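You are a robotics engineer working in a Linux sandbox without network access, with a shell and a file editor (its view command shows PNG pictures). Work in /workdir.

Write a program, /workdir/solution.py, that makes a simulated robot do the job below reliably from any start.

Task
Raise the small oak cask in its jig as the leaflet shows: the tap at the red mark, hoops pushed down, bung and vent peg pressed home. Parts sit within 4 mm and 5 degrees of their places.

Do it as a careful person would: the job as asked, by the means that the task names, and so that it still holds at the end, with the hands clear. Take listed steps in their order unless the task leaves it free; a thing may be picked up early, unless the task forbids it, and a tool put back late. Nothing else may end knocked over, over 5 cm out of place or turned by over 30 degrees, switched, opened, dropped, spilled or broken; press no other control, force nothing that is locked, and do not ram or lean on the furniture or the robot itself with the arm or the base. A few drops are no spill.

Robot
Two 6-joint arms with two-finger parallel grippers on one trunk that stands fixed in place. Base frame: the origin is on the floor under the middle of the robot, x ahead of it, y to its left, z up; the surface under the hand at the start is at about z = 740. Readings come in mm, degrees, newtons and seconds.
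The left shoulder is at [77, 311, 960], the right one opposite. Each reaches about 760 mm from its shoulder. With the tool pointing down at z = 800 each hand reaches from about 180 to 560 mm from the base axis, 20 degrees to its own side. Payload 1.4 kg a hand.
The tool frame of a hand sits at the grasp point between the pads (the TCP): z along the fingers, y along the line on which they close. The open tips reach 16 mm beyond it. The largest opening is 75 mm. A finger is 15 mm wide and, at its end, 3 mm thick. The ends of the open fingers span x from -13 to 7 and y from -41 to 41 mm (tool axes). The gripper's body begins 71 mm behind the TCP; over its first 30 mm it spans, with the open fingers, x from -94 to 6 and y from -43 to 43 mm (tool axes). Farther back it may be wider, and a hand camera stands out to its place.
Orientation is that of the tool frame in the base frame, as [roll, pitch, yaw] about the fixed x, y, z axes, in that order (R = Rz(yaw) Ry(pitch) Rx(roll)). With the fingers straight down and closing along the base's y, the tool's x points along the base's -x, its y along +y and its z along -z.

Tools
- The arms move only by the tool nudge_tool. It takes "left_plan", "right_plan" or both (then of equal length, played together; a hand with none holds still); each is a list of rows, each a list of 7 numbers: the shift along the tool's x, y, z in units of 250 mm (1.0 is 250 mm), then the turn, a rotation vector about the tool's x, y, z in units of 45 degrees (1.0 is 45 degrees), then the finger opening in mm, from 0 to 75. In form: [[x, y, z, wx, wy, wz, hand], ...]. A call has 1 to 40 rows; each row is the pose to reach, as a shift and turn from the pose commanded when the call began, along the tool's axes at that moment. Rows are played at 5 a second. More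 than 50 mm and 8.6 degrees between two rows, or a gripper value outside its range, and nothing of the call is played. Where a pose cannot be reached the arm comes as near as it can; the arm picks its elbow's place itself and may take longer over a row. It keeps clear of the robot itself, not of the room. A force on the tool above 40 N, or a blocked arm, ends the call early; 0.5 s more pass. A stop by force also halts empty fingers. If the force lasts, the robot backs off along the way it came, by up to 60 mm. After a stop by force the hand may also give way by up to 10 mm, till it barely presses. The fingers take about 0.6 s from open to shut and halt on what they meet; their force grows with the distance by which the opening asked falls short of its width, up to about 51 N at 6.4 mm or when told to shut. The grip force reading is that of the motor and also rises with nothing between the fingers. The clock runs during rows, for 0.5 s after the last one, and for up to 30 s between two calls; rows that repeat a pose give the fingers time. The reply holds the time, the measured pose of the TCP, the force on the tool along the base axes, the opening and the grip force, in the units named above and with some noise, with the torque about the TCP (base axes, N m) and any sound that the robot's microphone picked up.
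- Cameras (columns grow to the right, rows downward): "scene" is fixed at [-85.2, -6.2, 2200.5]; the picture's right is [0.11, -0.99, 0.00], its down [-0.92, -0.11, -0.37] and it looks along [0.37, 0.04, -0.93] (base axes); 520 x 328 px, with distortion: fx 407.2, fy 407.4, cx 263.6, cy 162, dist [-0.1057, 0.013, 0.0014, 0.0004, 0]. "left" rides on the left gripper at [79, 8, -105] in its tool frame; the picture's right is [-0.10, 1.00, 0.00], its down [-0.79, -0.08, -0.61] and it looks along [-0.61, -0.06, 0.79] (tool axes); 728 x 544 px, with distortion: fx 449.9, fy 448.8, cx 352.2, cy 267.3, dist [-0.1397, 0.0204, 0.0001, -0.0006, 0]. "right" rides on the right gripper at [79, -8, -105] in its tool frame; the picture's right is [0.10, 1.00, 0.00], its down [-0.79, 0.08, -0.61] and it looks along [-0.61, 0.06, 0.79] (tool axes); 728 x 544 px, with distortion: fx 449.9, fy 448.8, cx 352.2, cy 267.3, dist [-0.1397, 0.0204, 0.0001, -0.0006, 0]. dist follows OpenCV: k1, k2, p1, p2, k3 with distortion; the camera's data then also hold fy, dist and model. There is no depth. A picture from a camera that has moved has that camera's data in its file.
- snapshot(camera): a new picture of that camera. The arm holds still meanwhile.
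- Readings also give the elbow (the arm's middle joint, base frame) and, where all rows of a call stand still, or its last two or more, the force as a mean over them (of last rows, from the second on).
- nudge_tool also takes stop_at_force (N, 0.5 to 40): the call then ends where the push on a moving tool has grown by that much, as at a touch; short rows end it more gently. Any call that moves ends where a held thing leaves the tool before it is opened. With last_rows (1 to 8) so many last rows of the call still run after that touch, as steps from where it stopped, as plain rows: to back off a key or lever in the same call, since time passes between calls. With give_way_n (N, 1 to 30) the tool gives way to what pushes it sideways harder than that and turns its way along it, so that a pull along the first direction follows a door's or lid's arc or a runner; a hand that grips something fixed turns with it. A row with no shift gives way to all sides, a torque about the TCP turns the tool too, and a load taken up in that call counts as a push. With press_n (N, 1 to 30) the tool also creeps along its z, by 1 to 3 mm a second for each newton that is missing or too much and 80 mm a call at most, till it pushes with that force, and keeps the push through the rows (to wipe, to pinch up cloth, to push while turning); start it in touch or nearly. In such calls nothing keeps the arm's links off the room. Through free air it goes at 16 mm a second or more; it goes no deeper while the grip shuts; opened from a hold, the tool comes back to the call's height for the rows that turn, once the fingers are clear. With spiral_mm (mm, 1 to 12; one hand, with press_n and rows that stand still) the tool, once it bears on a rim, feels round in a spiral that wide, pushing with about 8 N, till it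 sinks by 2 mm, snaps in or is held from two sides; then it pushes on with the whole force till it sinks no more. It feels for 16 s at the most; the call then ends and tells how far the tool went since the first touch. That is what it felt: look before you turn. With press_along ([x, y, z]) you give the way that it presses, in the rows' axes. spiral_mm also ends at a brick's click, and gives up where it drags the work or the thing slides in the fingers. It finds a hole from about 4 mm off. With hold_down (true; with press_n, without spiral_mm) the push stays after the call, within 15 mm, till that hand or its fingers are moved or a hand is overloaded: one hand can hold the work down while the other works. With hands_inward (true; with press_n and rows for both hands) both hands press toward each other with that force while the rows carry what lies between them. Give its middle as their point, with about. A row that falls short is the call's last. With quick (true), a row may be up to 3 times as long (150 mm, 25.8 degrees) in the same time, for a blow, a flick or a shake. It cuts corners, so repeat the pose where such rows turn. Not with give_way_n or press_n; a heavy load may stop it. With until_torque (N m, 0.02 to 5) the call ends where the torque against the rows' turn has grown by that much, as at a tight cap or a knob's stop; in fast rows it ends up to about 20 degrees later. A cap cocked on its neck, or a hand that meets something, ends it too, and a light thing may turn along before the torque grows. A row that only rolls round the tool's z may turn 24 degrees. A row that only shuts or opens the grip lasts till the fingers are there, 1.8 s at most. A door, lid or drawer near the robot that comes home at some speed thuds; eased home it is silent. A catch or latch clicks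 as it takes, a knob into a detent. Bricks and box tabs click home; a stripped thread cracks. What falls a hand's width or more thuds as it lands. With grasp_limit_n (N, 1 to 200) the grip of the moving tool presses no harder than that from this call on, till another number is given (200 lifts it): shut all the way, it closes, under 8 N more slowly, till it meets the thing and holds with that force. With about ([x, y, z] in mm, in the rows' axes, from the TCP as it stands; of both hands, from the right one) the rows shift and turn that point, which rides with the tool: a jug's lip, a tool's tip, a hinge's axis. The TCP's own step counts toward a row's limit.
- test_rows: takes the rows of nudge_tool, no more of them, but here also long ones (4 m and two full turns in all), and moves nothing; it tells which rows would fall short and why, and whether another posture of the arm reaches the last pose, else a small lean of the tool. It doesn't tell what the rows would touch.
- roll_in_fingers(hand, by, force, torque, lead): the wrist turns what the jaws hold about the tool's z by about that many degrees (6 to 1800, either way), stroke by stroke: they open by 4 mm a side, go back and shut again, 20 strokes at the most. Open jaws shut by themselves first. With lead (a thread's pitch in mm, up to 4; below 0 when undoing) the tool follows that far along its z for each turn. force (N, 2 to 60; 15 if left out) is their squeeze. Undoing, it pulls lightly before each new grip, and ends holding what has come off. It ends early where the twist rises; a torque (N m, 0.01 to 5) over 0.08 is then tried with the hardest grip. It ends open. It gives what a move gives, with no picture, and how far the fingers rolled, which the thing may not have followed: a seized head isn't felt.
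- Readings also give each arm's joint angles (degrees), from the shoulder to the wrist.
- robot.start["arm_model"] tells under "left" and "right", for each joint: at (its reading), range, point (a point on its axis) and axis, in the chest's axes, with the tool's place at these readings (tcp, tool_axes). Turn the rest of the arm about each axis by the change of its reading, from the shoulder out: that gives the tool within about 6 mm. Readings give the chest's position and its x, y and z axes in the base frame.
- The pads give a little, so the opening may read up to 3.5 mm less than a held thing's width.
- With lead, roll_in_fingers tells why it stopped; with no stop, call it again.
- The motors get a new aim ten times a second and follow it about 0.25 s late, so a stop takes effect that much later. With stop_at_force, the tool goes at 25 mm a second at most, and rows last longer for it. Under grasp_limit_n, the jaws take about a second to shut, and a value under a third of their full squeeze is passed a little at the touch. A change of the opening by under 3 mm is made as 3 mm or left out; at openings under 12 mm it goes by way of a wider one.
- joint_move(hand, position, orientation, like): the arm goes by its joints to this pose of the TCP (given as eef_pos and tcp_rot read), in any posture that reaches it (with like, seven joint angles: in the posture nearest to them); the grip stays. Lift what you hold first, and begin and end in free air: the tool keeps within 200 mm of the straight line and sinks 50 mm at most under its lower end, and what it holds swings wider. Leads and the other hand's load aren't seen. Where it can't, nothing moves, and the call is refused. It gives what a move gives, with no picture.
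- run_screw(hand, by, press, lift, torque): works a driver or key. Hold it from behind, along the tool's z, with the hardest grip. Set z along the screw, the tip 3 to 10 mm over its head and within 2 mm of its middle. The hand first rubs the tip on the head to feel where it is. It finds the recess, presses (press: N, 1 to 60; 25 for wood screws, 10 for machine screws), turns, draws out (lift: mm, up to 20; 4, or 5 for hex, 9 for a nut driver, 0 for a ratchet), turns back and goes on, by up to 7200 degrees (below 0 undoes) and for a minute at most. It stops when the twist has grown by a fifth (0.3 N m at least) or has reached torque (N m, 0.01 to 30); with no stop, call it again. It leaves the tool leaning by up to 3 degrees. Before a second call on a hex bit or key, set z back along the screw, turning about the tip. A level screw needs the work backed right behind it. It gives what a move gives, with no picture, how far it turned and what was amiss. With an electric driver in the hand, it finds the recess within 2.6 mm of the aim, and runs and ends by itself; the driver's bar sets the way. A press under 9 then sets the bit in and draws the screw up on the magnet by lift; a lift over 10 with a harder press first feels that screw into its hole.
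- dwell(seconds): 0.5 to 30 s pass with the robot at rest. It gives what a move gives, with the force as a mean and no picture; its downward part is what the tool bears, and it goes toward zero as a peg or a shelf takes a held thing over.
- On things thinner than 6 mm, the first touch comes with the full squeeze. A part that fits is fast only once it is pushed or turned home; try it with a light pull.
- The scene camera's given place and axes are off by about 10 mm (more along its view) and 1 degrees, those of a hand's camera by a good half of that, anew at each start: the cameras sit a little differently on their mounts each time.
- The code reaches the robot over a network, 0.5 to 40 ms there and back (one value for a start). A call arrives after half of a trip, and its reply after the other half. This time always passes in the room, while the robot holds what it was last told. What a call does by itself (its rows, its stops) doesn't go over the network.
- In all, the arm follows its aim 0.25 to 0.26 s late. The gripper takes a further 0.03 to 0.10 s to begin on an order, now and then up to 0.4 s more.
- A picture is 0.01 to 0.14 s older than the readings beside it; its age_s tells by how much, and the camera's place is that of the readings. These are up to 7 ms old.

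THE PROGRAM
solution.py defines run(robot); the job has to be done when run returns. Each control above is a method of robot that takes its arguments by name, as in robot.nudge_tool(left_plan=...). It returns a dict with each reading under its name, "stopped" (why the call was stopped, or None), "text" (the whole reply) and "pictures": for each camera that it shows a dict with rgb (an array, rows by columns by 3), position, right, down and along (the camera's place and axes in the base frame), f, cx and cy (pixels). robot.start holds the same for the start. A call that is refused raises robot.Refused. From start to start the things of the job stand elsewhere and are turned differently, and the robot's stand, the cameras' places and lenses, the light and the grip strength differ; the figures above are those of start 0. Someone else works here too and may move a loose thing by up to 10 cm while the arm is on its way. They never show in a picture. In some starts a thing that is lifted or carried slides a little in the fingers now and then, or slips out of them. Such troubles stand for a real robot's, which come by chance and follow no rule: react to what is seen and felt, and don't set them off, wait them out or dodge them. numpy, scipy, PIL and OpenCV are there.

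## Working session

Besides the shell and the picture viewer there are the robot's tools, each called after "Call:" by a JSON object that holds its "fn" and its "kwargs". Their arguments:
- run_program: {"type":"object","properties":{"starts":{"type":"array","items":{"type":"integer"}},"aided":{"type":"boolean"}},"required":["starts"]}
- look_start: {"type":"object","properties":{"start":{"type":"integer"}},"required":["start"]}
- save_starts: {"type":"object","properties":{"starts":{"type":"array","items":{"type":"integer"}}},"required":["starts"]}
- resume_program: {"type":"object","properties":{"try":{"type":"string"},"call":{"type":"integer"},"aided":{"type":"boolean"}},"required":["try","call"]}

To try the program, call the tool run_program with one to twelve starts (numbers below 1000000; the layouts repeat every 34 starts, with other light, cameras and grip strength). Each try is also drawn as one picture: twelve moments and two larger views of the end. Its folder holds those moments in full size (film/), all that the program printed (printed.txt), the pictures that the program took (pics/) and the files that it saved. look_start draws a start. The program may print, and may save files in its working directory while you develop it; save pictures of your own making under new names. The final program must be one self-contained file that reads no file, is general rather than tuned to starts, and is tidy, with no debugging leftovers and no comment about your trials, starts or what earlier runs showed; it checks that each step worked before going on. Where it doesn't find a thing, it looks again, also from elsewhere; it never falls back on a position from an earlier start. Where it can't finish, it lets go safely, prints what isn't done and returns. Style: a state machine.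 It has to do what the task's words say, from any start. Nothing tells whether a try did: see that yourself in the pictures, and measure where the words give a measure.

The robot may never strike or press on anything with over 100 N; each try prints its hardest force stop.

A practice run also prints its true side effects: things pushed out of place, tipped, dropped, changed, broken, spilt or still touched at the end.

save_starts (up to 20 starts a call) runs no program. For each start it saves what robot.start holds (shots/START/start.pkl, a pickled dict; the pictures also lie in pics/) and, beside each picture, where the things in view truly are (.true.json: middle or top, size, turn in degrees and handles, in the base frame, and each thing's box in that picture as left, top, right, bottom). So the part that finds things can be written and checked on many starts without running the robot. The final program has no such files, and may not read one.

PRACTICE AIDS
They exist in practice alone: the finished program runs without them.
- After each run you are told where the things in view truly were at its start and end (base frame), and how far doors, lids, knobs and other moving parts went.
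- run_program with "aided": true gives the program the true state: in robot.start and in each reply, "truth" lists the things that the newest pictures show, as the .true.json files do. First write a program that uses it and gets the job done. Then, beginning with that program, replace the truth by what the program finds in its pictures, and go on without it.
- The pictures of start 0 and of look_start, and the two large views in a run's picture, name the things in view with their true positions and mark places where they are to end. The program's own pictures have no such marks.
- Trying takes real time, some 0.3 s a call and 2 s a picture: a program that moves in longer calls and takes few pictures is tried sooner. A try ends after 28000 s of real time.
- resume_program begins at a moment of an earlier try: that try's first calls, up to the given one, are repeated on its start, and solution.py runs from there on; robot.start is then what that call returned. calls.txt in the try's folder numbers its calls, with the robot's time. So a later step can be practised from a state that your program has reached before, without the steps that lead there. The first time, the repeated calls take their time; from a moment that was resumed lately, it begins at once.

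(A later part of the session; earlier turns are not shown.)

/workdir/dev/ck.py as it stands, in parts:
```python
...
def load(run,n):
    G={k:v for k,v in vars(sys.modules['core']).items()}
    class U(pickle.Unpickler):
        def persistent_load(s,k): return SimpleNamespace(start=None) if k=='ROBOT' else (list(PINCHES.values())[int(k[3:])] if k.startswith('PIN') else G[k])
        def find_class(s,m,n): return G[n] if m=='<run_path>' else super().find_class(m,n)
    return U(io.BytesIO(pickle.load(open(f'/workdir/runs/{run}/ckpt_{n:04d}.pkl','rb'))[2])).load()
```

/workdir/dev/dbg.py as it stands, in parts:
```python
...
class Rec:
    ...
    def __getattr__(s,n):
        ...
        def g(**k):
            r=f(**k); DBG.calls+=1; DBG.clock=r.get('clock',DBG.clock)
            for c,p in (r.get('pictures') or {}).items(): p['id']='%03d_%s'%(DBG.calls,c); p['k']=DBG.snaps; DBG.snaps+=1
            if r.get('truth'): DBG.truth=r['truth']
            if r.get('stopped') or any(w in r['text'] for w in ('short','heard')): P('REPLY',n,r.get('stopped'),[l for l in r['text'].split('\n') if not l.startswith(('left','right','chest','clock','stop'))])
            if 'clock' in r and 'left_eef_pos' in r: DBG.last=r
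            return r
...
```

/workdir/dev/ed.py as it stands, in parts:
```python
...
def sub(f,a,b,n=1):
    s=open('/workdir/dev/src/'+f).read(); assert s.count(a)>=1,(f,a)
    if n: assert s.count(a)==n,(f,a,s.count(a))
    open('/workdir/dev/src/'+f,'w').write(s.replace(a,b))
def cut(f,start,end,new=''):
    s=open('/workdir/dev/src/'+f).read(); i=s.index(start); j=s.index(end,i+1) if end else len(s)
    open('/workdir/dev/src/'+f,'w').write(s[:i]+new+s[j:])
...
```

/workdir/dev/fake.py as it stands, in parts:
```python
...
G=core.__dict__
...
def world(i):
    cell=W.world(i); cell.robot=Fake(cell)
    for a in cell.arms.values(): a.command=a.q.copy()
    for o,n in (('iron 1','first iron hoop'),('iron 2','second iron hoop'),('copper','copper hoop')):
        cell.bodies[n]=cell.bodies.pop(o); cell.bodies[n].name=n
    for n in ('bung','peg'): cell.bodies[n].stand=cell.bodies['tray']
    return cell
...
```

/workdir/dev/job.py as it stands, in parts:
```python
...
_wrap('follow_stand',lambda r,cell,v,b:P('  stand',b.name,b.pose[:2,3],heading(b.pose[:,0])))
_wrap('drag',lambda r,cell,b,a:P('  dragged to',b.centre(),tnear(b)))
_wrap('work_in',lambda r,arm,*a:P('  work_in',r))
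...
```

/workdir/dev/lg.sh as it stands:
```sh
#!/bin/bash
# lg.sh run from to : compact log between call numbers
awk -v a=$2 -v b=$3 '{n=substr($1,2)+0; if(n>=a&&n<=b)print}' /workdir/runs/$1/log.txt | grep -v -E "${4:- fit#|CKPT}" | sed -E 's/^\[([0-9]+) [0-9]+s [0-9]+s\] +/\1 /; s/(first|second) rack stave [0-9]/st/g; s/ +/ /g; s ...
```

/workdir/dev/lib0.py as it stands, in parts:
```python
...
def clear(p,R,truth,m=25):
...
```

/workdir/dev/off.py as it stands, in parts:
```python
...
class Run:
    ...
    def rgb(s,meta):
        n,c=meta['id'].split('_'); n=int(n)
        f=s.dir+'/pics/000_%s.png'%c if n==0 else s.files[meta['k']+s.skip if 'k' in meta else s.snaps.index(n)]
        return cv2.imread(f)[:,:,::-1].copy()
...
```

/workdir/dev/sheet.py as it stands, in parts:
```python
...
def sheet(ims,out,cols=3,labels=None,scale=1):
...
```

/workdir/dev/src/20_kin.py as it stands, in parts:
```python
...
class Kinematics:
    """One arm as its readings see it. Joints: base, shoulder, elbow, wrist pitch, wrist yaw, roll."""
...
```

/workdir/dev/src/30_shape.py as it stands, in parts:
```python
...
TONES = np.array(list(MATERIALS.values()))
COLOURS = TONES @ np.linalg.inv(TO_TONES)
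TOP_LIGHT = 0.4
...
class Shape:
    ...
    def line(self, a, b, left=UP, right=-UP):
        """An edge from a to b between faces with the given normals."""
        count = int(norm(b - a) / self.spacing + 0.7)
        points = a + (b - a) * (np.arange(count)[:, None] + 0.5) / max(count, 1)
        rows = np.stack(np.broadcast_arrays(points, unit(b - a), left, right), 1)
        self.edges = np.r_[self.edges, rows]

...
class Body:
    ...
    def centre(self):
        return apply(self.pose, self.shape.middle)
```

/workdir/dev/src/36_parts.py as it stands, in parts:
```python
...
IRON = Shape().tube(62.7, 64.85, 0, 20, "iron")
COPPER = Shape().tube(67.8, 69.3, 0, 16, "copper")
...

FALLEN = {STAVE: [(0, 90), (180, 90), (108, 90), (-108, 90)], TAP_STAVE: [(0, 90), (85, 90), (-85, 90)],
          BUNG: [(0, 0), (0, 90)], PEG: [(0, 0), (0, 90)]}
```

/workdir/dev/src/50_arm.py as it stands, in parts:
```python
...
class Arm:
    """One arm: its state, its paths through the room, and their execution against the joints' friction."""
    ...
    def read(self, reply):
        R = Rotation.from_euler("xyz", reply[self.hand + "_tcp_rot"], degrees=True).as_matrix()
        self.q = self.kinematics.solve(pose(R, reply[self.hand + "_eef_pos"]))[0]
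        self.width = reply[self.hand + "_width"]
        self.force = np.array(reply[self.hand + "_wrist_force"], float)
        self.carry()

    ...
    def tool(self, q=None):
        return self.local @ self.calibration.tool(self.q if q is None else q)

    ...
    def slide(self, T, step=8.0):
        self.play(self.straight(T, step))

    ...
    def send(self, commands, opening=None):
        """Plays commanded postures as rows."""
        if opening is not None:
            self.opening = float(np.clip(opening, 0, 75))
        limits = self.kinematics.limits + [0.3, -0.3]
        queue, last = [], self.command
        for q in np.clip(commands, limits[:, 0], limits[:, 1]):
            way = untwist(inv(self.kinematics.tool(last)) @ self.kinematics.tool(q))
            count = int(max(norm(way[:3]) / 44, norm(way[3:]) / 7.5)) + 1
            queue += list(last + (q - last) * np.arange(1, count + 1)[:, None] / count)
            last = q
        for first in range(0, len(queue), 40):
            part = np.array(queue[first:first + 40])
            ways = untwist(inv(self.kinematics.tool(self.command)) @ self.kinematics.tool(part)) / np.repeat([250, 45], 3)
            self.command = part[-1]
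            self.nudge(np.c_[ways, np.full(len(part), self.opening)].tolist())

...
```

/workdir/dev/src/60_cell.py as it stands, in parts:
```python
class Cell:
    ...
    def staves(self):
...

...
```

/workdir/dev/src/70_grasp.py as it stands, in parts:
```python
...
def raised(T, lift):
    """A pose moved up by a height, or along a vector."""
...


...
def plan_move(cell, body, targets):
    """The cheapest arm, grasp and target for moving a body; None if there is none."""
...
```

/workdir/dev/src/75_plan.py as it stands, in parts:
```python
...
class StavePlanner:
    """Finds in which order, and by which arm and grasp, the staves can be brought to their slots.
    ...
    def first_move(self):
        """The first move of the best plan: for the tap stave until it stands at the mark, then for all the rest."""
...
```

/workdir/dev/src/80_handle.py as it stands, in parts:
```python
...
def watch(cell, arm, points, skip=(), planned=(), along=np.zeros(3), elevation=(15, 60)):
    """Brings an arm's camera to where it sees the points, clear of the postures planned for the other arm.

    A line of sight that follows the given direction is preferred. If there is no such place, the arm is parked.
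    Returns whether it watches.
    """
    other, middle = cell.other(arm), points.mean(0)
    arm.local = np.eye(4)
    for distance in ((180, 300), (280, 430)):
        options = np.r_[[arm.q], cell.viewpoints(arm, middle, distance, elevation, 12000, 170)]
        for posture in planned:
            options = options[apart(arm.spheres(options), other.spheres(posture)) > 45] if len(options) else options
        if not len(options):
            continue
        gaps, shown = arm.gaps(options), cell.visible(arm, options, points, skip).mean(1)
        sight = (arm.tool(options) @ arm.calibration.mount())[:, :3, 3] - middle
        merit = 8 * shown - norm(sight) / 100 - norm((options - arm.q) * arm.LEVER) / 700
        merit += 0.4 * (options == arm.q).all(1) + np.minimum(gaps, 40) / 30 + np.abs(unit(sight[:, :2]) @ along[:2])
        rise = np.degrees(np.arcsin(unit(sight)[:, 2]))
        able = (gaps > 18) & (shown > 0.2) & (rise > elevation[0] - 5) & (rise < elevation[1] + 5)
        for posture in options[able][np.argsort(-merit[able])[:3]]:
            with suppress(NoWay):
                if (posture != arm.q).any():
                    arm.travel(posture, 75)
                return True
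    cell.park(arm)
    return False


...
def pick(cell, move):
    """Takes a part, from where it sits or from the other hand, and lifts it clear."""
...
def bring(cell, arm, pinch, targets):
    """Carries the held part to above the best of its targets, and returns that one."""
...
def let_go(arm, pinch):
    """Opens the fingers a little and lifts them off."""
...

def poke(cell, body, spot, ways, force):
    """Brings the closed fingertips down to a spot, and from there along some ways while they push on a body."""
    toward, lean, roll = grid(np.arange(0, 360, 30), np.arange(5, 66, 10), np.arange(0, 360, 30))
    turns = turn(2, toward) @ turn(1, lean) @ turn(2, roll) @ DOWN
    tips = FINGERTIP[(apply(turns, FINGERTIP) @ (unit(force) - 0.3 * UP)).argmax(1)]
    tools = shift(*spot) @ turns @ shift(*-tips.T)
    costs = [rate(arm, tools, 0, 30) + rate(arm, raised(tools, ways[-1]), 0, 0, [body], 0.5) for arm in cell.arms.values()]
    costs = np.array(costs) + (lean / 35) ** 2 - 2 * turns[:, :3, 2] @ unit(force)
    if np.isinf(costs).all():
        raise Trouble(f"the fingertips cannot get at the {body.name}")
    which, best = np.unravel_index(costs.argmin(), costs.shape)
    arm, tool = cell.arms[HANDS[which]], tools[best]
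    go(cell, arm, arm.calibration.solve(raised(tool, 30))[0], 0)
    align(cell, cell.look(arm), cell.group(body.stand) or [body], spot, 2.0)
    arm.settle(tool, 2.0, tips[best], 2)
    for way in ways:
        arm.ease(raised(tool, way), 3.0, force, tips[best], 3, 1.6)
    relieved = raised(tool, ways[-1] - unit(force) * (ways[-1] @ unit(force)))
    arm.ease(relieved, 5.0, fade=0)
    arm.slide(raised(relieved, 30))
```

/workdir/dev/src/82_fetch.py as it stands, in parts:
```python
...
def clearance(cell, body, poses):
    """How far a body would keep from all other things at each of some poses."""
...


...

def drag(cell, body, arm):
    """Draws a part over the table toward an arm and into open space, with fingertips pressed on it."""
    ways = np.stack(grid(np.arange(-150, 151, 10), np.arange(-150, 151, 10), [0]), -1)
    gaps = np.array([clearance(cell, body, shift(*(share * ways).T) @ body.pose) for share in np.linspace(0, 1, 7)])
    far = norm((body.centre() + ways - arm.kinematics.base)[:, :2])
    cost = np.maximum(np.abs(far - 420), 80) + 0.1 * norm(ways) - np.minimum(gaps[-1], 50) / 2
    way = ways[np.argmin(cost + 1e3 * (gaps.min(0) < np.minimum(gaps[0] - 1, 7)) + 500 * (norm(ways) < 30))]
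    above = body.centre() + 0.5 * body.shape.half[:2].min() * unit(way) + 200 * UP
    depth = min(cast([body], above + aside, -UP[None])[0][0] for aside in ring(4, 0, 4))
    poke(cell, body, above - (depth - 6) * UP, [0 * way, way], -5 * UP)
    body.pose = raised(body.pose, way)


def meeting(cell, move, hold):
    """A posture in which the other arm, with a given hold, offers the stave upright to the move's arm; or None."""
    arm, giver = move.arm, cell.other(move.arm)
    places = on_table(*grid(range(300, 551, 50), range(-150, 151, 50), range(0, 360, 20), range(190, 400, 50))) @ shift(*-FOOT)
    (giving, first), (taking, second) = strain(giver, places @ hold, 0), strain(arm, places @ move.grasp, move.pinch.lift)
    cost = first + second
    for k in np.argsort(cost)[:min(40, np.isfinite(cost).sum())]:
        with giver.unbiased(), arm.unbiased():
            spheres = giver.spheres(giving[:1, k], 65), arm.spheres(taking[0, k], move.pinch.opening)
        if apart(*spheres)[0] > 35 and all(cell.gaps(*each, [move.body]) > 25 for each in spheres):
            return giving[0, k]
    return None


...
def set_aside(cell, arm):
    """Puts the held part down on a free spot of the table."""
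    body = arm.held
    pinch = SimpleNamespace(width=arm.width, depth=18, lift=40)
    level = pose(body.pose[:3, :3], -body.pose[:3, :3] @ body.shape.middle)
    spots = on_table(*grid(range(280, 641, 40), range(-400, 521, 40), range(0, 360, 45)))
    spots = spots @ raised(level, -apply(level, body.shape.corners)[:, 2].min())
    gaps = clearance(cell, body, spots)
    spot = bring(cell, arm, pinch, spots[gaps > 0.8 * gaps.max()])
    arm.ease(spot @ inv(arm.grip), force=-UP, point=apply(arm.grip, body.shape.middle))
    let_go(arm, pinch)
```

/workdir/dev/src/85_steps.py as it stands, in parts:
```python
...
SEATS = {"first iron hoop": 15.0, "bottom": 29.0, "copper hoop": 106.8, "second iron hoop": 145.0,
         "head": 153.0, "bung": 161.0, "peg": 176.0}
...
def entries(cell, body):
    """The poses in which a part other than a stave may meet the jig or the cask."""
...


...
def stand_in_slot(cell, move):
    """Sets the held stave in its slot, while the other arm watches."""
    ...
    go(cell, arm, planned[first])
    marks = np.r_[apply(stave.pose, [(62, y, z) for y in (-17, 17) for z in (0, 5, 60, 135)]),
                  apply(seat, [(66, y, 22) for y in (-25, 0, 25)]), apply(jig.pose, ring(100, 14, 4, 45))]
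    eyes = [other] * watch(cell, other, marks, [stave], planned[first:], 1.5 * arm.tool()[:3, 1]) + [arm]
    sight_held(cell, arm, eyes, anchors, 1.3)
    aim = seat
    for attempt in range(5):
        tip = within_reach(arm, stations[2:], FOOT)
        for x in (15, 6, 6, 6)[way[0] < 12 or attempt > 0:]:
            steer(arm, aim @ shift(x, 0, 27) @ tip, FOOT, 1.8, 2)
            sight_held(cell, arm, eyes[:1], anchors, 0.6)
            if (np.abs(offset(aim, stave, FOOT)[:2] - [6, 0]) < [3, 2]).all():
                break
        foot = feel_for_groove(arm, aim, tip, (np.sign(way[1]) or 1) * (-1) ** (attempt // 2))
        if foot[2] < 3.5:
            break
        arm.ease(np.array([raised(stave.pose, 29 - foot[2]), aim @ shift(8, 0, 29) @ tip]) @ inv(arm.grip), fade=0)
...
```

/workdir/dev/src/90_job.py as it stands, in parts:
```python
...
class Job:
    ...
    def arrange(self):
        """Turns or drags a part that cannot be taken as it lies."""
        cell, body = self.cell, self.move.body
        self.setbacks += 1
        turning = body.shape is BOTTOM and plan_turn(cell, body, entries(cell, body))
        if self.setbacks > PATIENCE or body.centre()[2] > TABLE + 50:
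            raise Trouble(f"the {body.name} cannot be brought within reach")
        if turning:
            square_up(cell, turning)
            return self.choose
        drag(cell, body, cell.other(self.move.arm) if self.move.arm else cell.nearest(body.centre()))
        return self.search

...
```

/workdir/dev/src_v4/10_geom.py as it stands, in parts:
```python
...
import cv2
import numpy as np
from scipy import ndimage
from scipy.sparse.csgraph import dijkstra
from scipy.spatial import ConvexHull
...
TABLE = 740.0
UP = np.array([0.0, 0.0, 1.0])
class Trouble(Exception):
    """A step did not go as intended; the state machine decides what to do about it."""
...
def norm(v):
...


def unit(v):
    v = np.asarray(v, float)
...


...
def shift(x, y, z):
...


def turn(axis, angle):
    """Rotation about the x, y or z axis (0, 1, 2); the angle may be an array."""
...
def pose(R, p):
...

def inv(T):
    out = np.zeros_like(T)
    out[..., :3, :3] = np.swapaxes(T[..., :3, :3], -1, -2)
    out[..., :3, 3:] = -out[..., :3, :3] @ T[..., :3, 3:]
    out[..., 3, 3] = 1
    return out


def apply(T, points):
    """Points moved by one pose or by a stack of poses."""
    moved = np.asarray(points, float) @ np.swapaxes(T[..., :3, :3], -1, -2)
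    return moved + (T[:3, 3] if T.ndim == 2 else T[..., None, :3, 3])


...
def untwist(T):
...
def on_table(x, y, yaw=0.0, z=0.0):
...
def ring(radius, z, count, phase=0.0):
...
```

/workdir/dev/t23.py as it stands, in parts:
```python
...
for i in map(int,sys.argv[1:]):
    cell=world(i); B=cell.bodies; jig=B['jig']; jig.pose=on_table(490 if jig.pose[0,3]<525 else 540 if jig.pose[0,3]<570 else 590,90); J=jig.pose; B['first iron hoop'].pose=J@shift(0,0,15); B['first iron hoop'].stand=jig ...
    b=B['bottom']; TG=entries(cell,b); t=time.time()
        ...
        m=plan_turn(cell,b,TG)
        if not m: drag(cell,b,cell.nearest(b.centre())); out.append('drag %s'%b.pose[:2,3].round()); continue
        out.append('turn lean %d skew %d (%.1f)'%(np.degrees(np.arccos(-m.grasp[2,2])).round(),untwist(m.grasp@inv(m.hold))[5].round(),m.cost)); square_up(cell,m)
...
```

Call:
{"fn": "run_program", "kwargs": {"starts": [4], "aided": true}}

```text
start 4: the program ran to its end; ended at 732 s after 272 calls; force stops 0; side effects: none; picture: runs/042_start4/film.png
truly, at the start (base frame, mm): tap stave middle [451.0, -51.0, 821.0], turned -94.0 degrees; oak stave middle [460.0, -104.0, 821.0], turned -94.0 degrees; oak stave middle [456.0, -156.0, 821.0], turned -94.0 degrees; oak stave middle [452.0, -208.0, 821.0], turned -94.0 degrees; oak stave middle [448.0, -260.0, 821.0], turned -94.0 degrees; oak stave middle [420.0, 509.0, 821.0], turned -93.0 degrees; oak stave middle [417.0, 457.0, 821.0], turned -93.0 degrees; oak stave middle [415.0, 405.0, 821.0], turned -93.0 degrees; oak stave middle [411.0, 353.0, 821.0], turned -93.0 degrees; oak stave middle [408.0, 301.0, 821.0], turned -93.0 degrees; iron hoop middle [668.0, 310.0, 750.0], turned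 -121.0 degrees; iron hoop middle [571.0, 543.0, 750.0], turned -109.0 degrees; copper hoop middle [648.0, -214.0, 748.0], turned -89.0 degrees; cask bottom middle [711.0, 91.0, 751.0], turned -86.0 degrees; cask head middle [578.0, -63.0, 750.0], turned -91.0 degrees; rubber bung middle [427.0, -378.0, 761.0], turned -98.0 degrees
truly, at the end (base frame, mm): tap stave middle [451.0, -51.0, 821.0], turned -94.0 degrees; oak stave middle [460.0, -104.0, 821.0], turned -94.0 degrees; oak stave middle [456.0, -156.0, 821.0], turned -94.0 degrees; oak stave middle [452.0, -208.0, 821.0], turned -94.0 degrees; oak stave middle [448.0, -260.0, 821.0], turned -94.0 degrees; oak stave middle [420.0, 509.0, 821.0], turned -93.0 degrees; oak stave middle [417.0, 457.0, 821.0], turned -93.0 degrees; oak stave middle [415.0, 405.0, 821.0], turned -93.0 degrees; oak stave middle [411.0, 353.0, 821.0], turned -93.0 degrees; oak stave middle [408.0, 301.0, 821.0], turned -93.0 degrees; iron hoop middle [540.0, 140.0, 765.0], turned -143.0 degrees; iron hoop middle [571.0, 543.0, 750.0], turned -109.0 degrees; copper hoop middle [648.0, -214.0, 748.0], turned -89.0 degrees; cask bottom middle [701.0, 132.0, 751.0], turned -81.0 degrees; cask head middle [578.0, -63.0, 750.0], turned -91.0 degrees; rubber bung middle [427.0, -378.0, 761.0], turned -98.0 degrees
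Giving up: the bottom cannot be brought within reach. Not in place: bottom, first rack stave 0, first rack stave 1, first rack stave 2, first rack stave 3, first rack stave 4, second rack stave 0, second rack stave 1, second rack stave 2, second rack stave 3, second rack stave 4, copper hoop, second iron hoop, head, bung, peg.
END left 16 clock 732.2
```

```bash
cd /workdir/dev; ./lg.sh 042_start4 0 300 " fit#|CKPT|locate|steer" 190 | head -80
```

```text
0 STATE survey
61 STATE fetch first iron hoop left pinch lean 35 from None slot 
70 reached first iron hoop left lean 35 skew 0 err [-0.2 -0.3 -0.]
73 picked first iron hoop left w 2.30 q [-2.1 59.9 49.1 40.6 14.4 25.3]
83 bear [-0. -0. -2.5] -> [-0.6 -0.5 13.7] [-0. 0.4] -20.10 w 2.30
90 DONE first iron hoop jig ('iron hoop', array([-3., 6., 0.]), -143.0, 0) ----------
90 STATE arrange
100 dragged to [696.1 236.3 750.7] ('cask bottom', array([14., -133., 0.]), -85.0, 0)
100 STATE search
113 recognise True 3 24 [714.5 89.4 750.1] tilt 0.99 z [-0. 0. 1.] x [-0.1 1. -0.] ('cask bottom', array([-5., 14., 1.]), -85.0, 0)
114 DONE bottom None ('cask bottom', array([-5., 14., 1.]), -85.0, 0) ----------
114 STATE arrange
123 dragged to [694.5 239.4 750.1] ('cask bottom', array([14., -135., 1.]), -85.0, 0)
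123 STATE search
136 recognise True 3 24 [713.8 91.9 750.1] tilt 0.89 z [-0. 0. 1.] x [-0.1 1. -0.] ('cask bottom', array([-5., 12., 1.]), -85.0, 0)
137 DONE bottom None ('cask bottom', array([-5., 12., 1.]), -85.0, 0) ----------
137 STATE arrange
146 dragged to [693.8 241.9 750.1] ('cask bottom', array([15., -137., 1.]), -85.0, 0)
146 STATE search
159 recognise True 3 24 [713.2 93.5 749.9] tilt 0.85 z [-0. 0. 1.] x [-0.1 1. -0.] ('cask bottom', array([-4., 12., 1.]), -85.0, 0)
160 DONE bottom None ('cask bottom', array([-4., 12., 1.]), -85.0, 0) ----------
160 STATE arrange
170 dragged to [693.2 243.5 749.9] ('cask bottom', array([13., -129., 1.]), -82.0, 0)
170 STATE search
183 recognise True 3 24 [711.2 98.9 750.4] tilt 1.07 z [-0. 0. 1.] x [-0.1 1. -0.] ('cask bottom', array([-5., 15., 1.]), -82.0, 0)
184 DONE bottom None ('cask bottom', array([-5., 15., 1.]), -82.0, 0) ----------
184 STATE arrange
194 dragged to [691.2 248.9 750.4] ('cask bottom', array([14., -133., 1.]), -82.0, 0)
194 STATE search
207 recognise True 3 24 [710.4 105.3 750.4] tilt 0.86 z [-0. 0. 1.] x [-0.1 1. -0.] ('cask bottom', array([-5., 11., 1.]), -82.0, 0)
208 watch from [-113. -45.2 199.]
212 watch from [-54.8 96.9 194.2]
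214 recognise True 5 11 [709. 106.8 751.6] tilt 0.60 z [-0. -0. 1.] x [-0.1 1. 0.] ('cask bottom', array([-4., 9., -1.]), -82.0, 0)
215 DONE bottom None ('cask bottom', array([-4., 9., -1.]), -82.0, 0) ----------
215 STATE arrange
225 dragged to [699. 256.8 751.6] ('cask bottom', array([5., -129., -1.]), -82.0, 0)
225 STATE search
238 recognise True 3 24 [708.2 112.9 750.9] tilt 1.05 z [-0. 0. 1.] x [-0.1 1. -0.] ('cask bottom', array([-4., 15., 0.]), -82.0, 0)
239 watch from [-110.8 -46.2 197.9]
243 watch from [-56. 94.3 193.9]
245 recognise True 5 11 [708.3 117.2 751.9] tilt 0.73 z [-0. -0. 1.] x [-0.1 1. -0.] ('cask bottom', array([-4., 11., -1.]), -82.0, 0)
246 DONE bottom None ('cask bottom', array([-4., 11., -1.]), -82.0, 0) ----------
246 STATE arrange
256 dragged to [688.3 267.2 751.9] ('cask bottom', array([13., -135., -1.]), -81.0, 0)
256 STATE search
269 recognise True 3 24 [705.8 122.2 750.7] tilt 0.68 z [-0. -0. 1.] x [-0.1 1. 0.] ('cask bottom', array([-5., 10., 0.]), -81.0, 0)
270 DONE bottom None ('cask bottom', array([-5., 10., 0.]), -81.0, 0) ----------
270 STATE arrange
270 TROUBLE arrange 9 Trouble('the bottom cannot be brought within reach')
270 STATE give_up
270 STATE finish
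272 END ['bottom', 'st', 'st', 'st', 'st', 'st', 'st', 'st', 'st', 'st', 'st', 'copper hoop', 'second iron hoop', 'head', 'bung', 'peg']
```

```bash
cd /workdir/dev; ls ../runs/042_start4/film; sed -n 91,101p ../runs/042_start4/calls.txt; python - <<'E'
from off import *
r=Run('042_start4')
for e in r.log:
    if e[0]=='ease' and 90<e[1]<101:
        _,n,h,q0,aim,q,cmd,held,force,fade,tr,sag,F=e
        K=Kinematics(pickle.load(open('/workdir/shots/4/start.pkl','rb')),h)
        tip=lambda q:apply(K.tool(q),[0,0,15.8])
        print(n,h,'from',tip(q0),'aim',tip(aim),'got',tip(q),'cmd',tip(cmd),force,F,'z',K.tool(q)[:3,2],'y',K.tool(q)[:3,1])
print([ (k,f['call'],f['by']) for k,f in enumerate(r.fits) if 90<f['call']<101])
E
```

```text
00_0s.png
01_30s.png
02_56s.png
03_95s.png
04_132s.png
05_171s.png
06_216s.png
07_276s.png
08_362s.png
09_484s.png
10_600s.png
11_732s.png
91 204.5 s nudge_tool
92 205.5 s dwell
93 205.5 s snapshot
94 210.1 s nudge_tool
95 213.0 s nudge_tool
96 215.9 s nudge_tool
97 224.4 s nudge_tool
98 227.8 s nudge_tool
99 230.1 s nudge_tool
100 232.0 s nudge_tool
101 233.1 s nudge_tool
94 left from [713.63 122.54 796.09] aim [709.81 121.41 765.03] got [709.69 120.21 761.35] cmd [711.02 121.2  767.66] None [ 0.  -0.4 -0.5] z [ 0.71  0.02 -0.71] y [-0.71  0.03 -0.71]
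95 left from [709.69 120.21 761.35] aim [709.81 121.41 765.03] got [709.83 119.11 770.49] cmd [711.04 121.6  768.88] None [1.  0.4 0.4] z [ 0.71  0.01 -0.7 ] y [-0.7   0.03 -0.71]
96 left from [709.83 119.11 770.49] aim [709.81 121.41 765.03] got [705.38 123.47 758.75] cmd [676.37 132.24 714.7 ] [-0. -0. -5.] [-1.2 -0.2  4.9] z [ 0.69  0.02 -0.72] y [-0.72  0.04 -0.69]
98 left from [705.38 123.47 758.75] aim [688.86 270.43 764.32] got [669.41 255.09 737.05] cmd [655.88 274.04 719.53] [-0. -0. -5.] [ 0.2 -1.4  2.2] z [ 0.65 -0.03 -0.76] y [-0.76  0.04 -0.65]
99 left from [669.41 255.09 737.05] aim [688.86 270.43 764.32] got [684.16 269.1  758.82] cmd [690.02 271.61 766.41] None [-1.4  0.7 -0.7] z [ 0.69  0.02 -0.72] y [-0.72  0.02 -0.69]
[(55, 93, 'align')]
```

View /workdir/runs/042_start4/film.png

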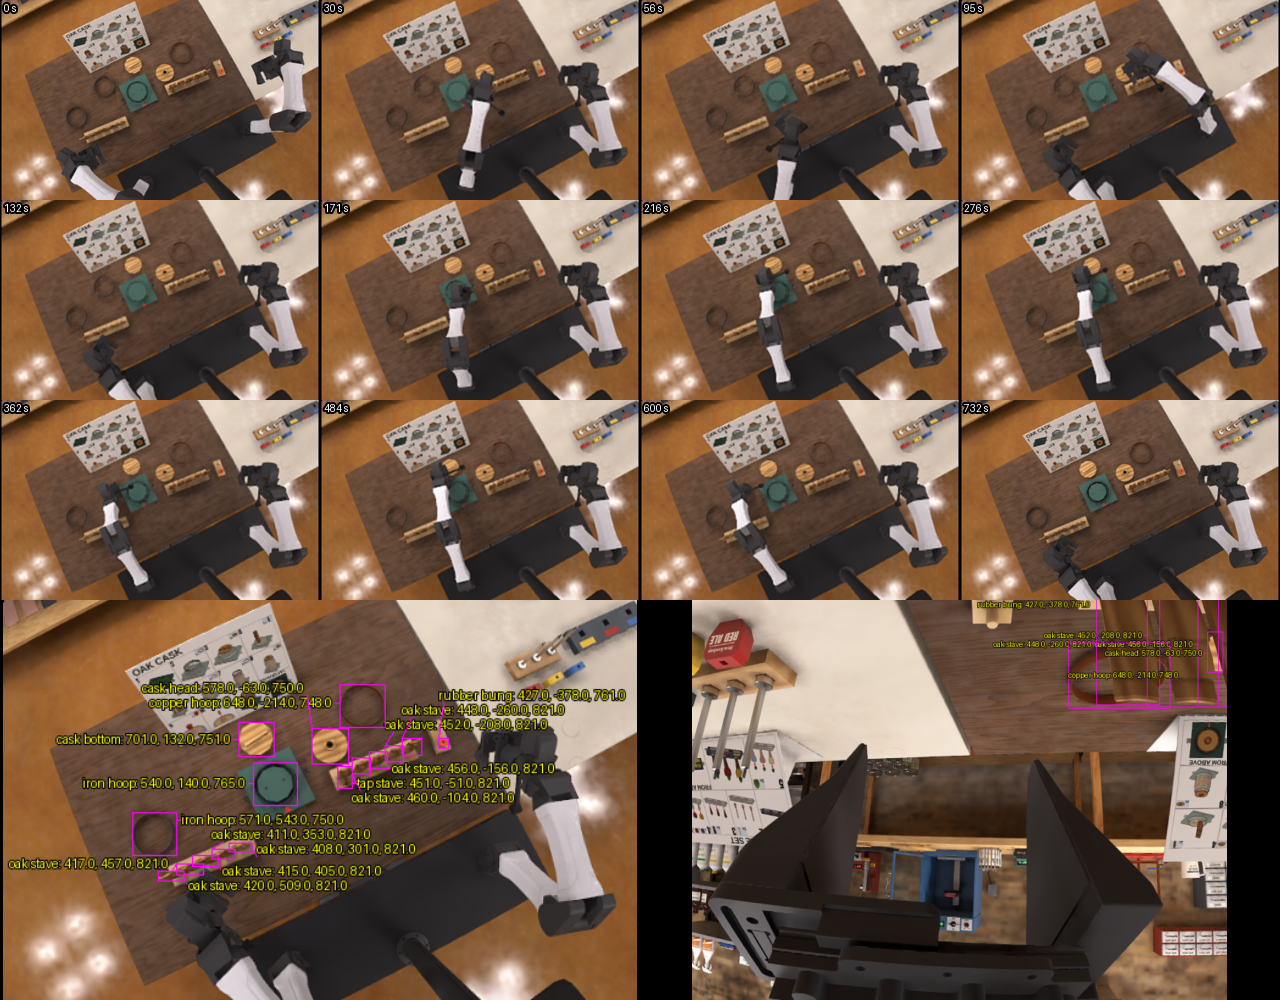

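```bash
cd /workdir/dev; python - <<'E'
from ed import *
cut('82_fetch.py','def drag','def meeting','''def shove(cell, body, arm):
    """Pushes a part over the table toward an arm and into open space: a hoop from inside, anything else from behind."""
    ways = np.concatenate([ring(length, 0, 36) for length in (45, 80)])
    gaps = np.array([clearance(cell, body, shift(*(share * ways).T) @ body.pose) for share in np.linspace(0, 1, 5)])
    far = norm((body.centre() + ways - arm.kinematics.base)[:, :2])
    costs = np.maximum(np.abs(far - 420), 80) + 0.1 * norm(ways) - np.minimum(gaps[-1], 50) / 3
    free = np.flatnonzero(gaps.min(0) > np.minimum(gaps[0] - 1, 4))
    for way in ways[free[np.argsort(costs[free])]]:
        behind = ((body.centre() - apply(body.pose, body.shape.corners)) @ unit(way)).max()
        start, slack = (behind - 45, 35) if body.shape in (IRON, COPPER) else (-behind - 15, 10)
        spot = np.r_[body.centre()[:2], TABLE + 6] + start * unit(way)
        if poke(cell, body, spot, [0 * way, way + slack * unit(way)], -3 * UP):
            body.pose = raised(body.pose, way)
            return
    raise Trouble(f"the fingertips cannot get at the {body.name}")


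''')
sub('80_handle.py','''    """Brings the closed fingertips down to a spot, and from there along some ways while they push on a body."""''','''    """Brings the closed fingertips down to a spot, and from there along some ways while they push on a body.

    Returns whether an arm can do so.
    """''')
sub('80_handle.py','''        raise Trouble(f"the fingertips cannot get at the {body.name}")
    which''','''        return False
    which''')
sub('80_handle.py','''    arm.slide(raised(relieved, 30))
''','''    arm.slide(raised(relieved, 30))
    return True
''')
sub('90_job.py','drag(cell','shove(cell')
sub('90_job.py','Turns or drags','Turns or shoves')
E
sed -i "s/_wrap('drag'/_wrap('shove'/; s/dragged to/shoved to/" job.py; sed -i "s/drag(cell/shove(cell/; s/'drag %s'/'shove %s'/; s/else 590,90)/else 590,90 if jig.pose[1,3]<120 else 140)/" t23.py; python t23.py 4 6 8 18 20 21 27; python build.py dbg.py job.py
```

```text
4 540.0 ['shove [697. 170.]', 'turn lean 45 skew 50 (11.7)', 'pick 45 (3.4)'] 0.6
6 540.0 ['shove [687. 129.]', 'turn lean 45 skew 50 (11.7)', 'pick 45 (3.4)'] 0.4
8 590.0 ['the fingertips cannot get at the bottom'] 0.8
18 540.0 ['shove [701. 143.]', 'turn lean 45 skew 60 (12.9)', 'pick 45 (3.4)'] 0.4
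20 540.0 ['shove [691. 146.]', 'turn lean 45 skew 60 (12.2)', 'pick 40 (3.1)'] 0.5
21 540.0 ['shove [704. 159.]', 'turn lean 50 skew 60 (14.4)', 'pick 50 (4.0)'] 0.5
27 540.0 ['shove [694. 126.]', 'shove [694. 206.]', 'turn lean 45 skew 60 (11.5)', 'pick 40 (2.9)'] 0.6
2724 lines
```

Call:
{"fn": "resume_program", "kwargs": {"try": "042_start4", "call": 90, "aided": true}}

```text
start 4: the program ran to its end; ended at 856 s after 260 calls; force stops 0; side effects: none; picture: runs/043_start4/film.png
truly, at the start (base frame, mm): tap stave middle [451.0, -51.0, 821.0], turned -94.0 degrees; oak stave middle [460.0, -104.0, 821.0], turned -94.0 degrees; oak stave middle [456.0, -156.0, 821.0], turned -94.0 degrees; oak stave middle [452.0, -208.0, 821.0], turned -94.0 degrees; oak stave middle [448.0, -260.0, 821.0], turned -94.0 degrees; oak stave middle [420.0, 509.0, 821.0], turned -93.0 degrees; oak stave middle [417.0, 457.0, 821.0], turned -93.0 degrees; oak stave middle [415.0, 405.0, 821.0], turned -93.0 degrees; oak stave middle [411.0, 353.0, 821.0], turned -93.0 degrees; oak stave middle [408.0, 301.0, 821.0], turned -93.0 degrees; iron hoop middle [668.0, 310.0, 750.0], turned -121.0 degrees; iron hoop middle [571.0, 543.0, 750.0], turned -109.0 degrees; copper hoop middle [648.0, -214.0, 748.0], turned -89.0 degrees; cask bottom middle [711.0, 91.0, 751.0], turned -86.0 degrees; cask head middle [578.0, -63.0, 750.0], turned -91.0 degrees; rubber bung middle [427.0, -378.0, 761.0], turned -98.0 degrees
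truly, at the end (base frame, mm): tap stave middle [230.0, 39.0, 752.0], turned -44.0 degrees; oak stave middle [460.0, -104.0, 821.0], turned -94.0 degrees; oak stave middle [456.0, -156.0, 821.0], turned -94.0 degrees; oak stave middle [452.0, -208.0, 821.0], turned -94.0 degrees; oak stave middle [448.0, -260.0, 821.0], turned -94.0 degrees; oak stave middle [420.0, 509.0, 821.0], turned -93.0 degrees; oak stave middle [417.0, 457.0, 821.0], turned -93.0 degrees; oak stave middle [415.0, 405.0, 821.0], turned -93.0 degrees; oak stave middle [411.0, 353.0, 821.0], turned -93.0 degrees; oak stave middle [408.0, 301.0, 821.0], turned -93.0 degrees; iron hoop middle [539.0, 140.0, 765.0], turned -105.0 degrees; iron hoop middle [571.0, 543.0, 750.0], turned -109.0 degrees; copper hoop middle [648.0, -214.0, 748.0], turned -89.0 degrees; cask bottom middle [540.0, 140.0, 780.0], turned 90.0 degrees; cask head middle [578.0, -63.0, 750.0], turned -91.0 degrees; rubber bung middle [427.0, -378.0, 761.0], turned -98.0 degrees
solution.py:70: RuntimeWarning: overflow encountered in matmul
  out[..., :3, 3:] = -out[..., :3, :3] @ T[..., :3, 3:]
solution.py:346: RuntimeWarning: invalid value encountered in multiply
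  a, b = [((eye - point) * face).sum(1) > 0 for face in (left, right)]
  return umr_sum(a, axis, dtype, out, keepdims, initial, where)
  s = (x.conj() * x).real
solution.py:524: RuntimeWarning: overflow encountered in multiply
  r = np.minimum(x * x + y * y, 2.0)
solution.py:527: RuntimeWarning: overflow encountered in multiply
  bent = [x * gain + 2 * p1 * x * y + p2 * (r + 2 * x * x), y * gain + p1 * (r + 2 * y * y) + 2 * p2 * x * y]
solution.py:527: RuntimeWarning: invalid value encountered in add
  bent = [x * gain + 2 * p1 * x * y + p2 * (r + 2 * x * x), y * gain + p1 * (r + 2 * y * y) + 2 * p2 * x * y]
solution.py:656: RuntimeWarning: overflow encountered in matmul
  return self.frame @ twist(states * self.sigma) @ self.seats[item]
solution.py:1176: RuntimeWarning: invalid value encountered in matmul
  return Body("hand", view.fingers, view.pose @ inv(self.arms[view.hand].calibration.mount()))
solution.py:591: RuntimeWarning: invalid value encountered in matmul
  to_camera = inv(view.pose) @ body.pose
solution.py:77: RuntimeWarning: invalid value encountered in matmul
  moved = np.asarray(points, float) @ np.swapaxes(T[..., :3, :3], -1, -2)
solution.py:651: RuntimeWarning: invalid value encountered in matmul
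  self.frame = thing.pose @ pivot
solution.py:652: RuntimeWarning: invalid value encountered in matmul
  self.seats = {item: inv(self.frame) @ item.pose for item in (thing, *riders)}
Giving up: row 1 steps farther than a row can; nothing moved. Not in place: first rack stave 0, first rack stave 1, first rack stave 2, first rack stave 3, first rack stave 4, second rack stave 0, second rack stave 1, second rack stave 2, second rack stave 3, second rack stave 4, copper hoop, second iron hoop, head, bung, peg.
END left 15 clock 855.6
```

```bash
cd /workdir/dev; ./lg.sh 043_start4 0 400 " fit#|CKPT|steer|File|\^\^|~~" 210 | head -90
```

```text
90 RESUME /workdir/runs/042_start4/ckpt_0090.pkl 0.75
91 DONE first iron hoop jig ('iron hoop', array([-3., 6., 0.]), -143.0, 0) ----------
91 STATE arrange
100 shoved to [708.3 130.6 750.7] ('cask bottom', array([12., 2., 0.]), -91.0, 0)
100 STATE search
114 recognise True 3 24 [724.8 123.8 750.5] tilt 0.76 z [-0. -0. 1.] x [0. 1. 0.] ('cask bottom', array([-5., 9., 0.]), -91.0, 0)
115 watch from [-110.5 -48. 196.3]
119 watch from [-58.3 94.7 194.5]
121 recognise True 5 11 [723.1 125. 751.9] tilt 0.50 z [-0. -0. 1.] x [0. 1. 0.] ('cask bottom', array([-3., 8., -1.]), -91.0, 0)
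122 DONE bottom None ('cask bottom', array([-3., 8., -1.]), -91.0, 0) ----------
122 STATE arrange
131 shoved to [709.2 203.8 751.9] ('cask bottom', array([26., -8., -1.]), -95.0, 0)
131 STATE search
145 recognise True 3 24 [740.5 187.7 750.7] tilt 0.76 z [-0. -0. 1.] x [0.1 1. 0.] ('cask bottom', array([-6., 8., 0.]), -95.0, 0)
146 watch from [-105.7 -60.4 197.6]
150 watch from [-65.8 87.3 197.8]
152 recognise True 5 11 [739.6 188.4 752.6] tilt 0.77 z [-0. -0. 1.] x [0.1 1. 0.] ('cask bottom', array([-5., 8., -2.]), -95.0, 0)
153 DONE bottom None ('cask bottom', array([-5., 8., -2.]), -95.0, 0) ----------
153 STATE arrange
162 shoved to [712.3 263.6 752.6] ('cask bottom', array([8., 2., -2.]), -102.0, 0)
162 STATE search
176 recognise True 3 24 [726.9 258.4 750.8] tilt 0.84 z [-0. -0. 1.] x [0.2 1. 0.] ('cask bottom', array([-7., 8., 0.]), -102.0, 0)
177 watch from [-100.6 -71.3 194.3]
181 watch from [-75.7 80.4 189.6]
183 recognise True 5 11 [726.3 259. 752.7] tilt 0.85 z [-0. -0. 1.] x [0.2 1. 0.] ('cask bottom', array([-6., 7., -2.]), -102.0, 0)
184 DONE bottom None ('cask bottom', array([-6., 7., -2.]), -102.0, 0) ----------
184 STATE arrange
194 shoved to [686.3 328.3 752.7] ('cask bottom', array([9., -16., -2.]), -110.0, 0)
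194 STATE search
207 recognise True 3 24 [693. 315.7 750.6] tilt 0.94 z [-0. -0. 1.] x [0.4 0.9 0.] ('cask bottom', array([-7., 6., 0.]), -112.0, 0)
208 watch from [-108.7 -113.5 173.5]
211 watch from [-112.5 137.2 138.7]
213 recognise True 5 11 [691.8 316.3 751.8] tilt 0.69 z [-0. -0. 1.] x [0.4 0.9 0.] ('cask bottom', array([-6., 6., -1.]), -112.0, 0)
214 DONE bottom None ('cask bottom', array([-6., 6., -1.]), -112.0, 0) ----------
214 STATE arrange
217 locate bottom True
220 locate bottom True
223 reached bottom left lean 40 skew -40 err [2.4 -1.2 0.9]
228 locate bottom True
229 DONE bottom None ('cask bottom', array([-6., 3., -6.]), -149.0, 0) ----------
229 STATE fetch bottom left pinch lean 40 from None slot 
232 locate bottom True
235 locate bottom True
236 reached bottom left lean 40 skew 0 err [-0.4 -0.3 0.8]
239 picked bottom left w 15.40 q [-4.5 67. 38.5 43. -21.7 -25.6]
241 locate bottom True
244 locate bottom True [-1.6 1.1 57.] [0.7 0.5] -90.50
249 locate bottom True [-1.4 0.3 45.5] [0.5 -0.] -89.80
253 bear [-0. -0. -2.5] -> [0.3 0.6 28.6] [0.2 -0.] -89.70 w 15.40
259 locate bottom True [0.2 0. 29.2] [0.1 -0.1] -89.50
260 DONE bottom jig ('cask bottom', array([-3., 5., 0.]), 90.0, 0) ----------
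260 STATE fetch st left pinch 0 lean 40 from None slot 0
263 locate st True
266 locate st True
267 reached st left lean 40 skew 0 err [-0.2 -0.5 -0.7]
270 picked st left w 7.60 q [-34. 47.3 39.9 69.7 32.9 56.5]
273 watch from [-239.2 -79.2 89.9]
277 locate st True 0 [11.2 -1.4 31.1] [0.1 -1.5 -0.8]
277 TROUBLE place 1 TypeError('slice indices must be integers or None or have an __index__ method')
Traceback (most recent call last):
TypeError: slice indices must be integers or None or have an __index__ method
277 STATE recover
279 watch from [-240.2 -79. 90.5]
283 locate st True 0 [6.5 -2.1 27.] [0.2 -0.2 -0.3]
283 TROUBLE place 2 TypeError('slice indices must be integers or None or have an __index__ method')
Traceback (most recent call last):
TypeError: slice indices must be integers or None or have an __index__ method
283 STATE recover
285 watch from [-239.7 -79.5 91.8]
289 locate st True 0 [4.5 -4.9 25.8] [-0.3 0.5 1.]
289 TROUBLE place 3 TypeError('slice indices must be integers or None or have an __index__ method')
Traceback (most recent call last):
TypeError: slice indices must be integers or None or have an __index__ method
289 STATE recover
296 STATE search
310 stand second rack [455. -164.7] -94.98
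310 recognise True 3 28 [212.5 42.1 780.4] tilt 95.98 z [-0.8 -0.6 -0.1] x [-0.6 0.6 0.5] ('tap stave', array([17., -3., -28.]), -44.0, 110)
311 watch from [151.8 42. 195.]
314 watch from [38.4 112. 197.3]
316 recognise False 5 13 [212.5 42.1 780.4] tilt 95.98 z [-0.8 -0.6 -0.1] x [-0.6 0.6 0.5] ('tap stave', array([17., -3., -28.]), -44.0, 110)
317 DONE st None ('tap stave', array([17., -3., -28.]), -44.0, 110) ----------
```

```bash
cd /workdir/dev; ./lg.sh 043_start4 317 400 " fit#|CKPT|steer|File|\^\^|~~" 170 | head -24; python - <<'E'
from off import *
r=Run('043_start4')
ks=[k for k,f in enumerate(r.fits) if f['call']==316]
M={}
for k in ks:
    for v in r.fits[k]['views']: M[v[0]['id']]=v[0]
print(M.keys())
sheet([gam(r.rgb(m)[:440,:,::-1],0.8) for m in list(M.values())[:4]],'/workdir/pics/a.png',2,None,0.8)
E
```

```text
317 DONE st None ('tap stave', array([17., -3., -28.]), -44.0, 110) ----------
317 STATE hand_over
317 STATE arrange
318 REPLY nudge_tool None []
326 shoved to [241.4 76.6 780.4] ('tap stave', array([-11., -38., -28.]), -44.0, 110)
326 STATE search
332 REPLY nudge_tool None []
335 REPLY nudge_tool None []
339 recognise True 3 28 [212. 42.1 781.3] tilt 96.03 z [-0.8 -0.6 -0.1] x [-0.6 0.6 0.5] ('tap stave', array([18., -3., -29.]), -44.0, 110)
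340 DONE st None ('tap stave', array([18., -3., -29.]), -44.0, 110) ----------
340 STATE hand_over
340 STATE arrange
341 REPLY nudge_tool None []
343 TROUBLE arrange 6 Refused('row 8 steps farther than a row can; nothing moved')
343 STATE recover
344 STATE search
345 REPLY nudge_tool None []
346 TROUBLE search 7 Refused('row 1 steps farther than a row can; nothing moved')
346 STATE give_up
346 STATE finish
347 END ['st', 'st', 'st', 'st', 'st', 'st', 'st', 'st', 'st', 'st', 'copper hoop', 'second iron hoop', 'head', 'bung', 'peg']
dict_keys(['316_left', '313_left', '308_left', '302_left', '305_left'])
```

View /workdir/pics/a.png

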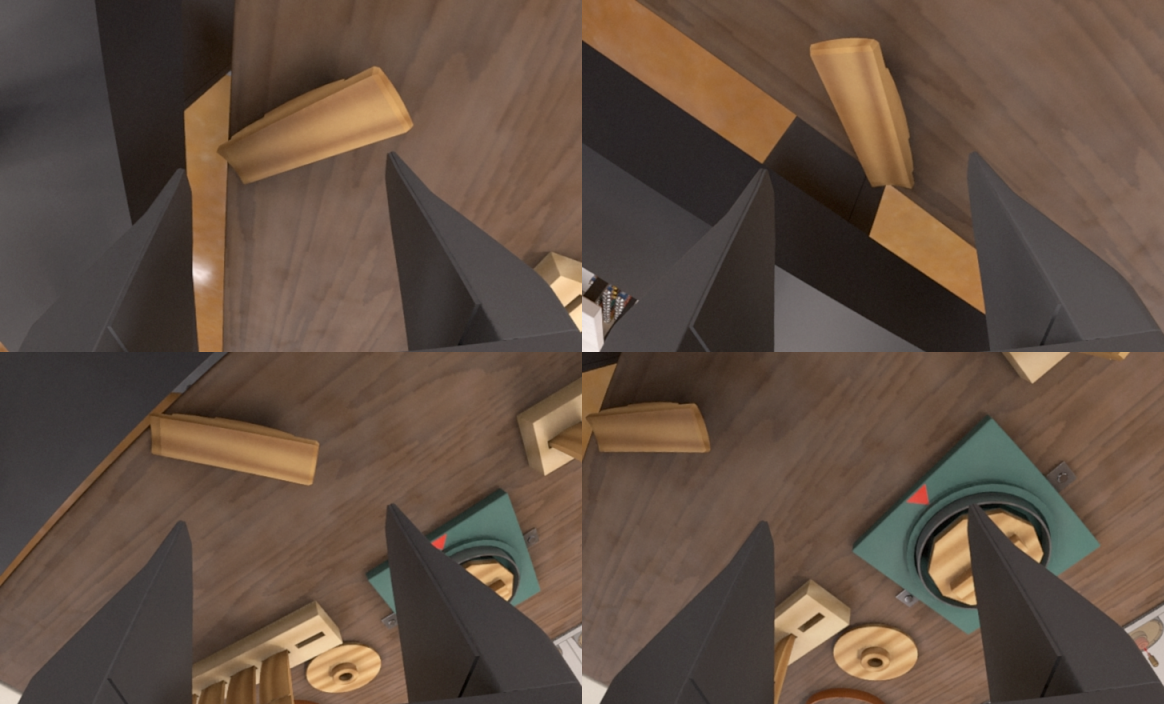

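```bash
cd /workdir/dev; python - <<'E'
from ed import *
cut('10_geom.py','def inv(T):','def apply')
sub('10_geom.py','import numpy as np\n','import numpy as np\nfrom numpy.linalg import inv\n')
sub('85_steps.py','for x in (15, 6, 6, 6)[way[0] < 12 or attempt > 0:]:','for x in (15, 6, 6, 6) if way[0] > 12 and attempt == 0 else (6, 6, 6):')
sub('36_parts.py','TAP_STAVE: [(0, 90), (85, 90), (-85, 90)]','TAP_STAVE: [(0, 90), (180, 110), (85, 90), (-85, 90)]')
cut('50_arm.py','''            way = untwist(inv(self.kinematics.tool(last))''','''            last = q
        for first''','''            for count in itertools.count(1):
                part = np.linspace(last, q, count + 1)
                tools = self.kinematics.tool(part)
                ways = untwist(inv(tools[:-1]) @ tools[1:])
                if norm(ways[:, :3]).max() < 44 and norm(ways[:, 3:]).max() < 7.5 and np.abs(q - last).max() < 20 * count:
                    break
            queue += list(part[1:])
''')
sub('80_handle.py','def poke(cell, body, spot, ways, force):','def poke(cell, body, spot, ways, force, flank=0.0):')
sub('80_handle.py','''    Returns whether an arm can do so.''','''    It is the fingers' flank so high above their tips that keeps to the line. Returns whether an arm can do so.''')
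sub('80_handle.py','''    tools = shift(*spot) @ turns @ shift(*-tips.T)''','''    tools = shift(*(spot - flank * turns[:, :3, 2] / turns[:, 2:3, 2] * [1, 1, 0]).T) @ turns @ shift(*-tips.T)''')
sub('82_fetch.py','-3 * UP):','-3 * UP, 13):')
sub('82_fetch.py','range(280, 641, 40), range(-400, 521, 40)','range(380, 641, 20), range(-320, 481, 20)')
sub('82_fetch.py','range(0, 360, 45)))','range(0, 360, 90)))')
s=open('dbg.py').read()
s=s.replace("if not l.startswith(('left','right','chest','clock','stop'))]","if 'short' in l or not l.startswith(('left','right','chest','clock','stop'))]")
open('dbg.py','w').write(s)
E
grep -n "linalg.inv" src/*.py; sed -i 's/np\.linalg\.inv(/inv(/' src/*.py; cat > t24.py <<'E'
from fake import *
import fake
X=[]
_play=Arm.play
def play(s,Q):
    if s.held: 
        p=apply(s.tool(Q)@s.grip,[s.held.shape.middle])[:,0]; X.append((p[:,0].min(),p[:,2].max()-TABLE))
    _play(s,Q)
Arm.play=play
G['sight_held']=lambda *a,**k:True
for i in map(int,sys.argv[1:]):
    cell=world(i); B=cell.bodies; jig=B['jig']; jig.pose=on_table(490 if jig.pose[0,3]<525 else 540,90); t=time.time(); X.clear()
    B['first iron hoop'].pose=jig.pose@shift(0,0,15); B['bottom'].pose=jig.pose@shift(0,0,29)@turn(2,90); B['bottom'].stand=B['first iron hoop'].stand=jig
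    while any(s.stand is not jig for s in cell.staves()):
        m=StavePlanner(cell).first_move(); pick(cell,m); stand_in_slot(cell,m); m.body.stand=jig
    for n in ('copper hoop','second iron hoop','head','bung','peg'):
        b=B[n]; m=plan_move(cell,b,entries(cell,b)); pick(cell,m); T=bring(cell,m.arm,m.pinch,entries(cell,b)); let_go(m.arm,m.pinch); b.pose=jig.pose@shift(0,0,SEATS[n]); b.stand=jig
    print(i,[(int(a),int(b)) for a,b in X[1::2]],round(time.time()-t))
E
python t24.py 4 13 22
```

```text
src/20_kin.py:134:            covariance = np.linalg.inv(J.T @ J + np.eye(25))
src/20_kin.py:143:    return np.linalg.cholesky(np.linalg.inv(covariance + np.diag(np.square(floor))))
src/30_shape.py:14:COLOURS = TONES @ np.linalg.inv(TO_TONES)
src/40_sight.py:246:            covariance = np.linalg.inv(A)
4 [(449, 132), (460, 174), (566, 135), (461, 174), (560, 132), (455, 303), (416, 141), (418, 119), (426, 134), (453, 241), (410, 306), (420, 304), (539, 246), (539, 257), (539, 259), (429, 243), (487, 238)] 27
13 [(312, 120), (347, 266), (431, 231), (410, 147), (316, 193), (384, 169), (366, 151), (346, 172), (386, 133), (414, 283), (233, 191), (489, 238), (488, 243), (489, 282), (400, 244), (438, 275)] 28
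22 [(403, 132), (398, 144), (510, 135), (348, 290), (421, 197), (335, 290), (402, 292), (424, 196), (386, 188), (371, 164), (436, 288), (453, 283), (249, 270), (291, 248), (489, 275), (466, 241), (451, 247)] 26
```

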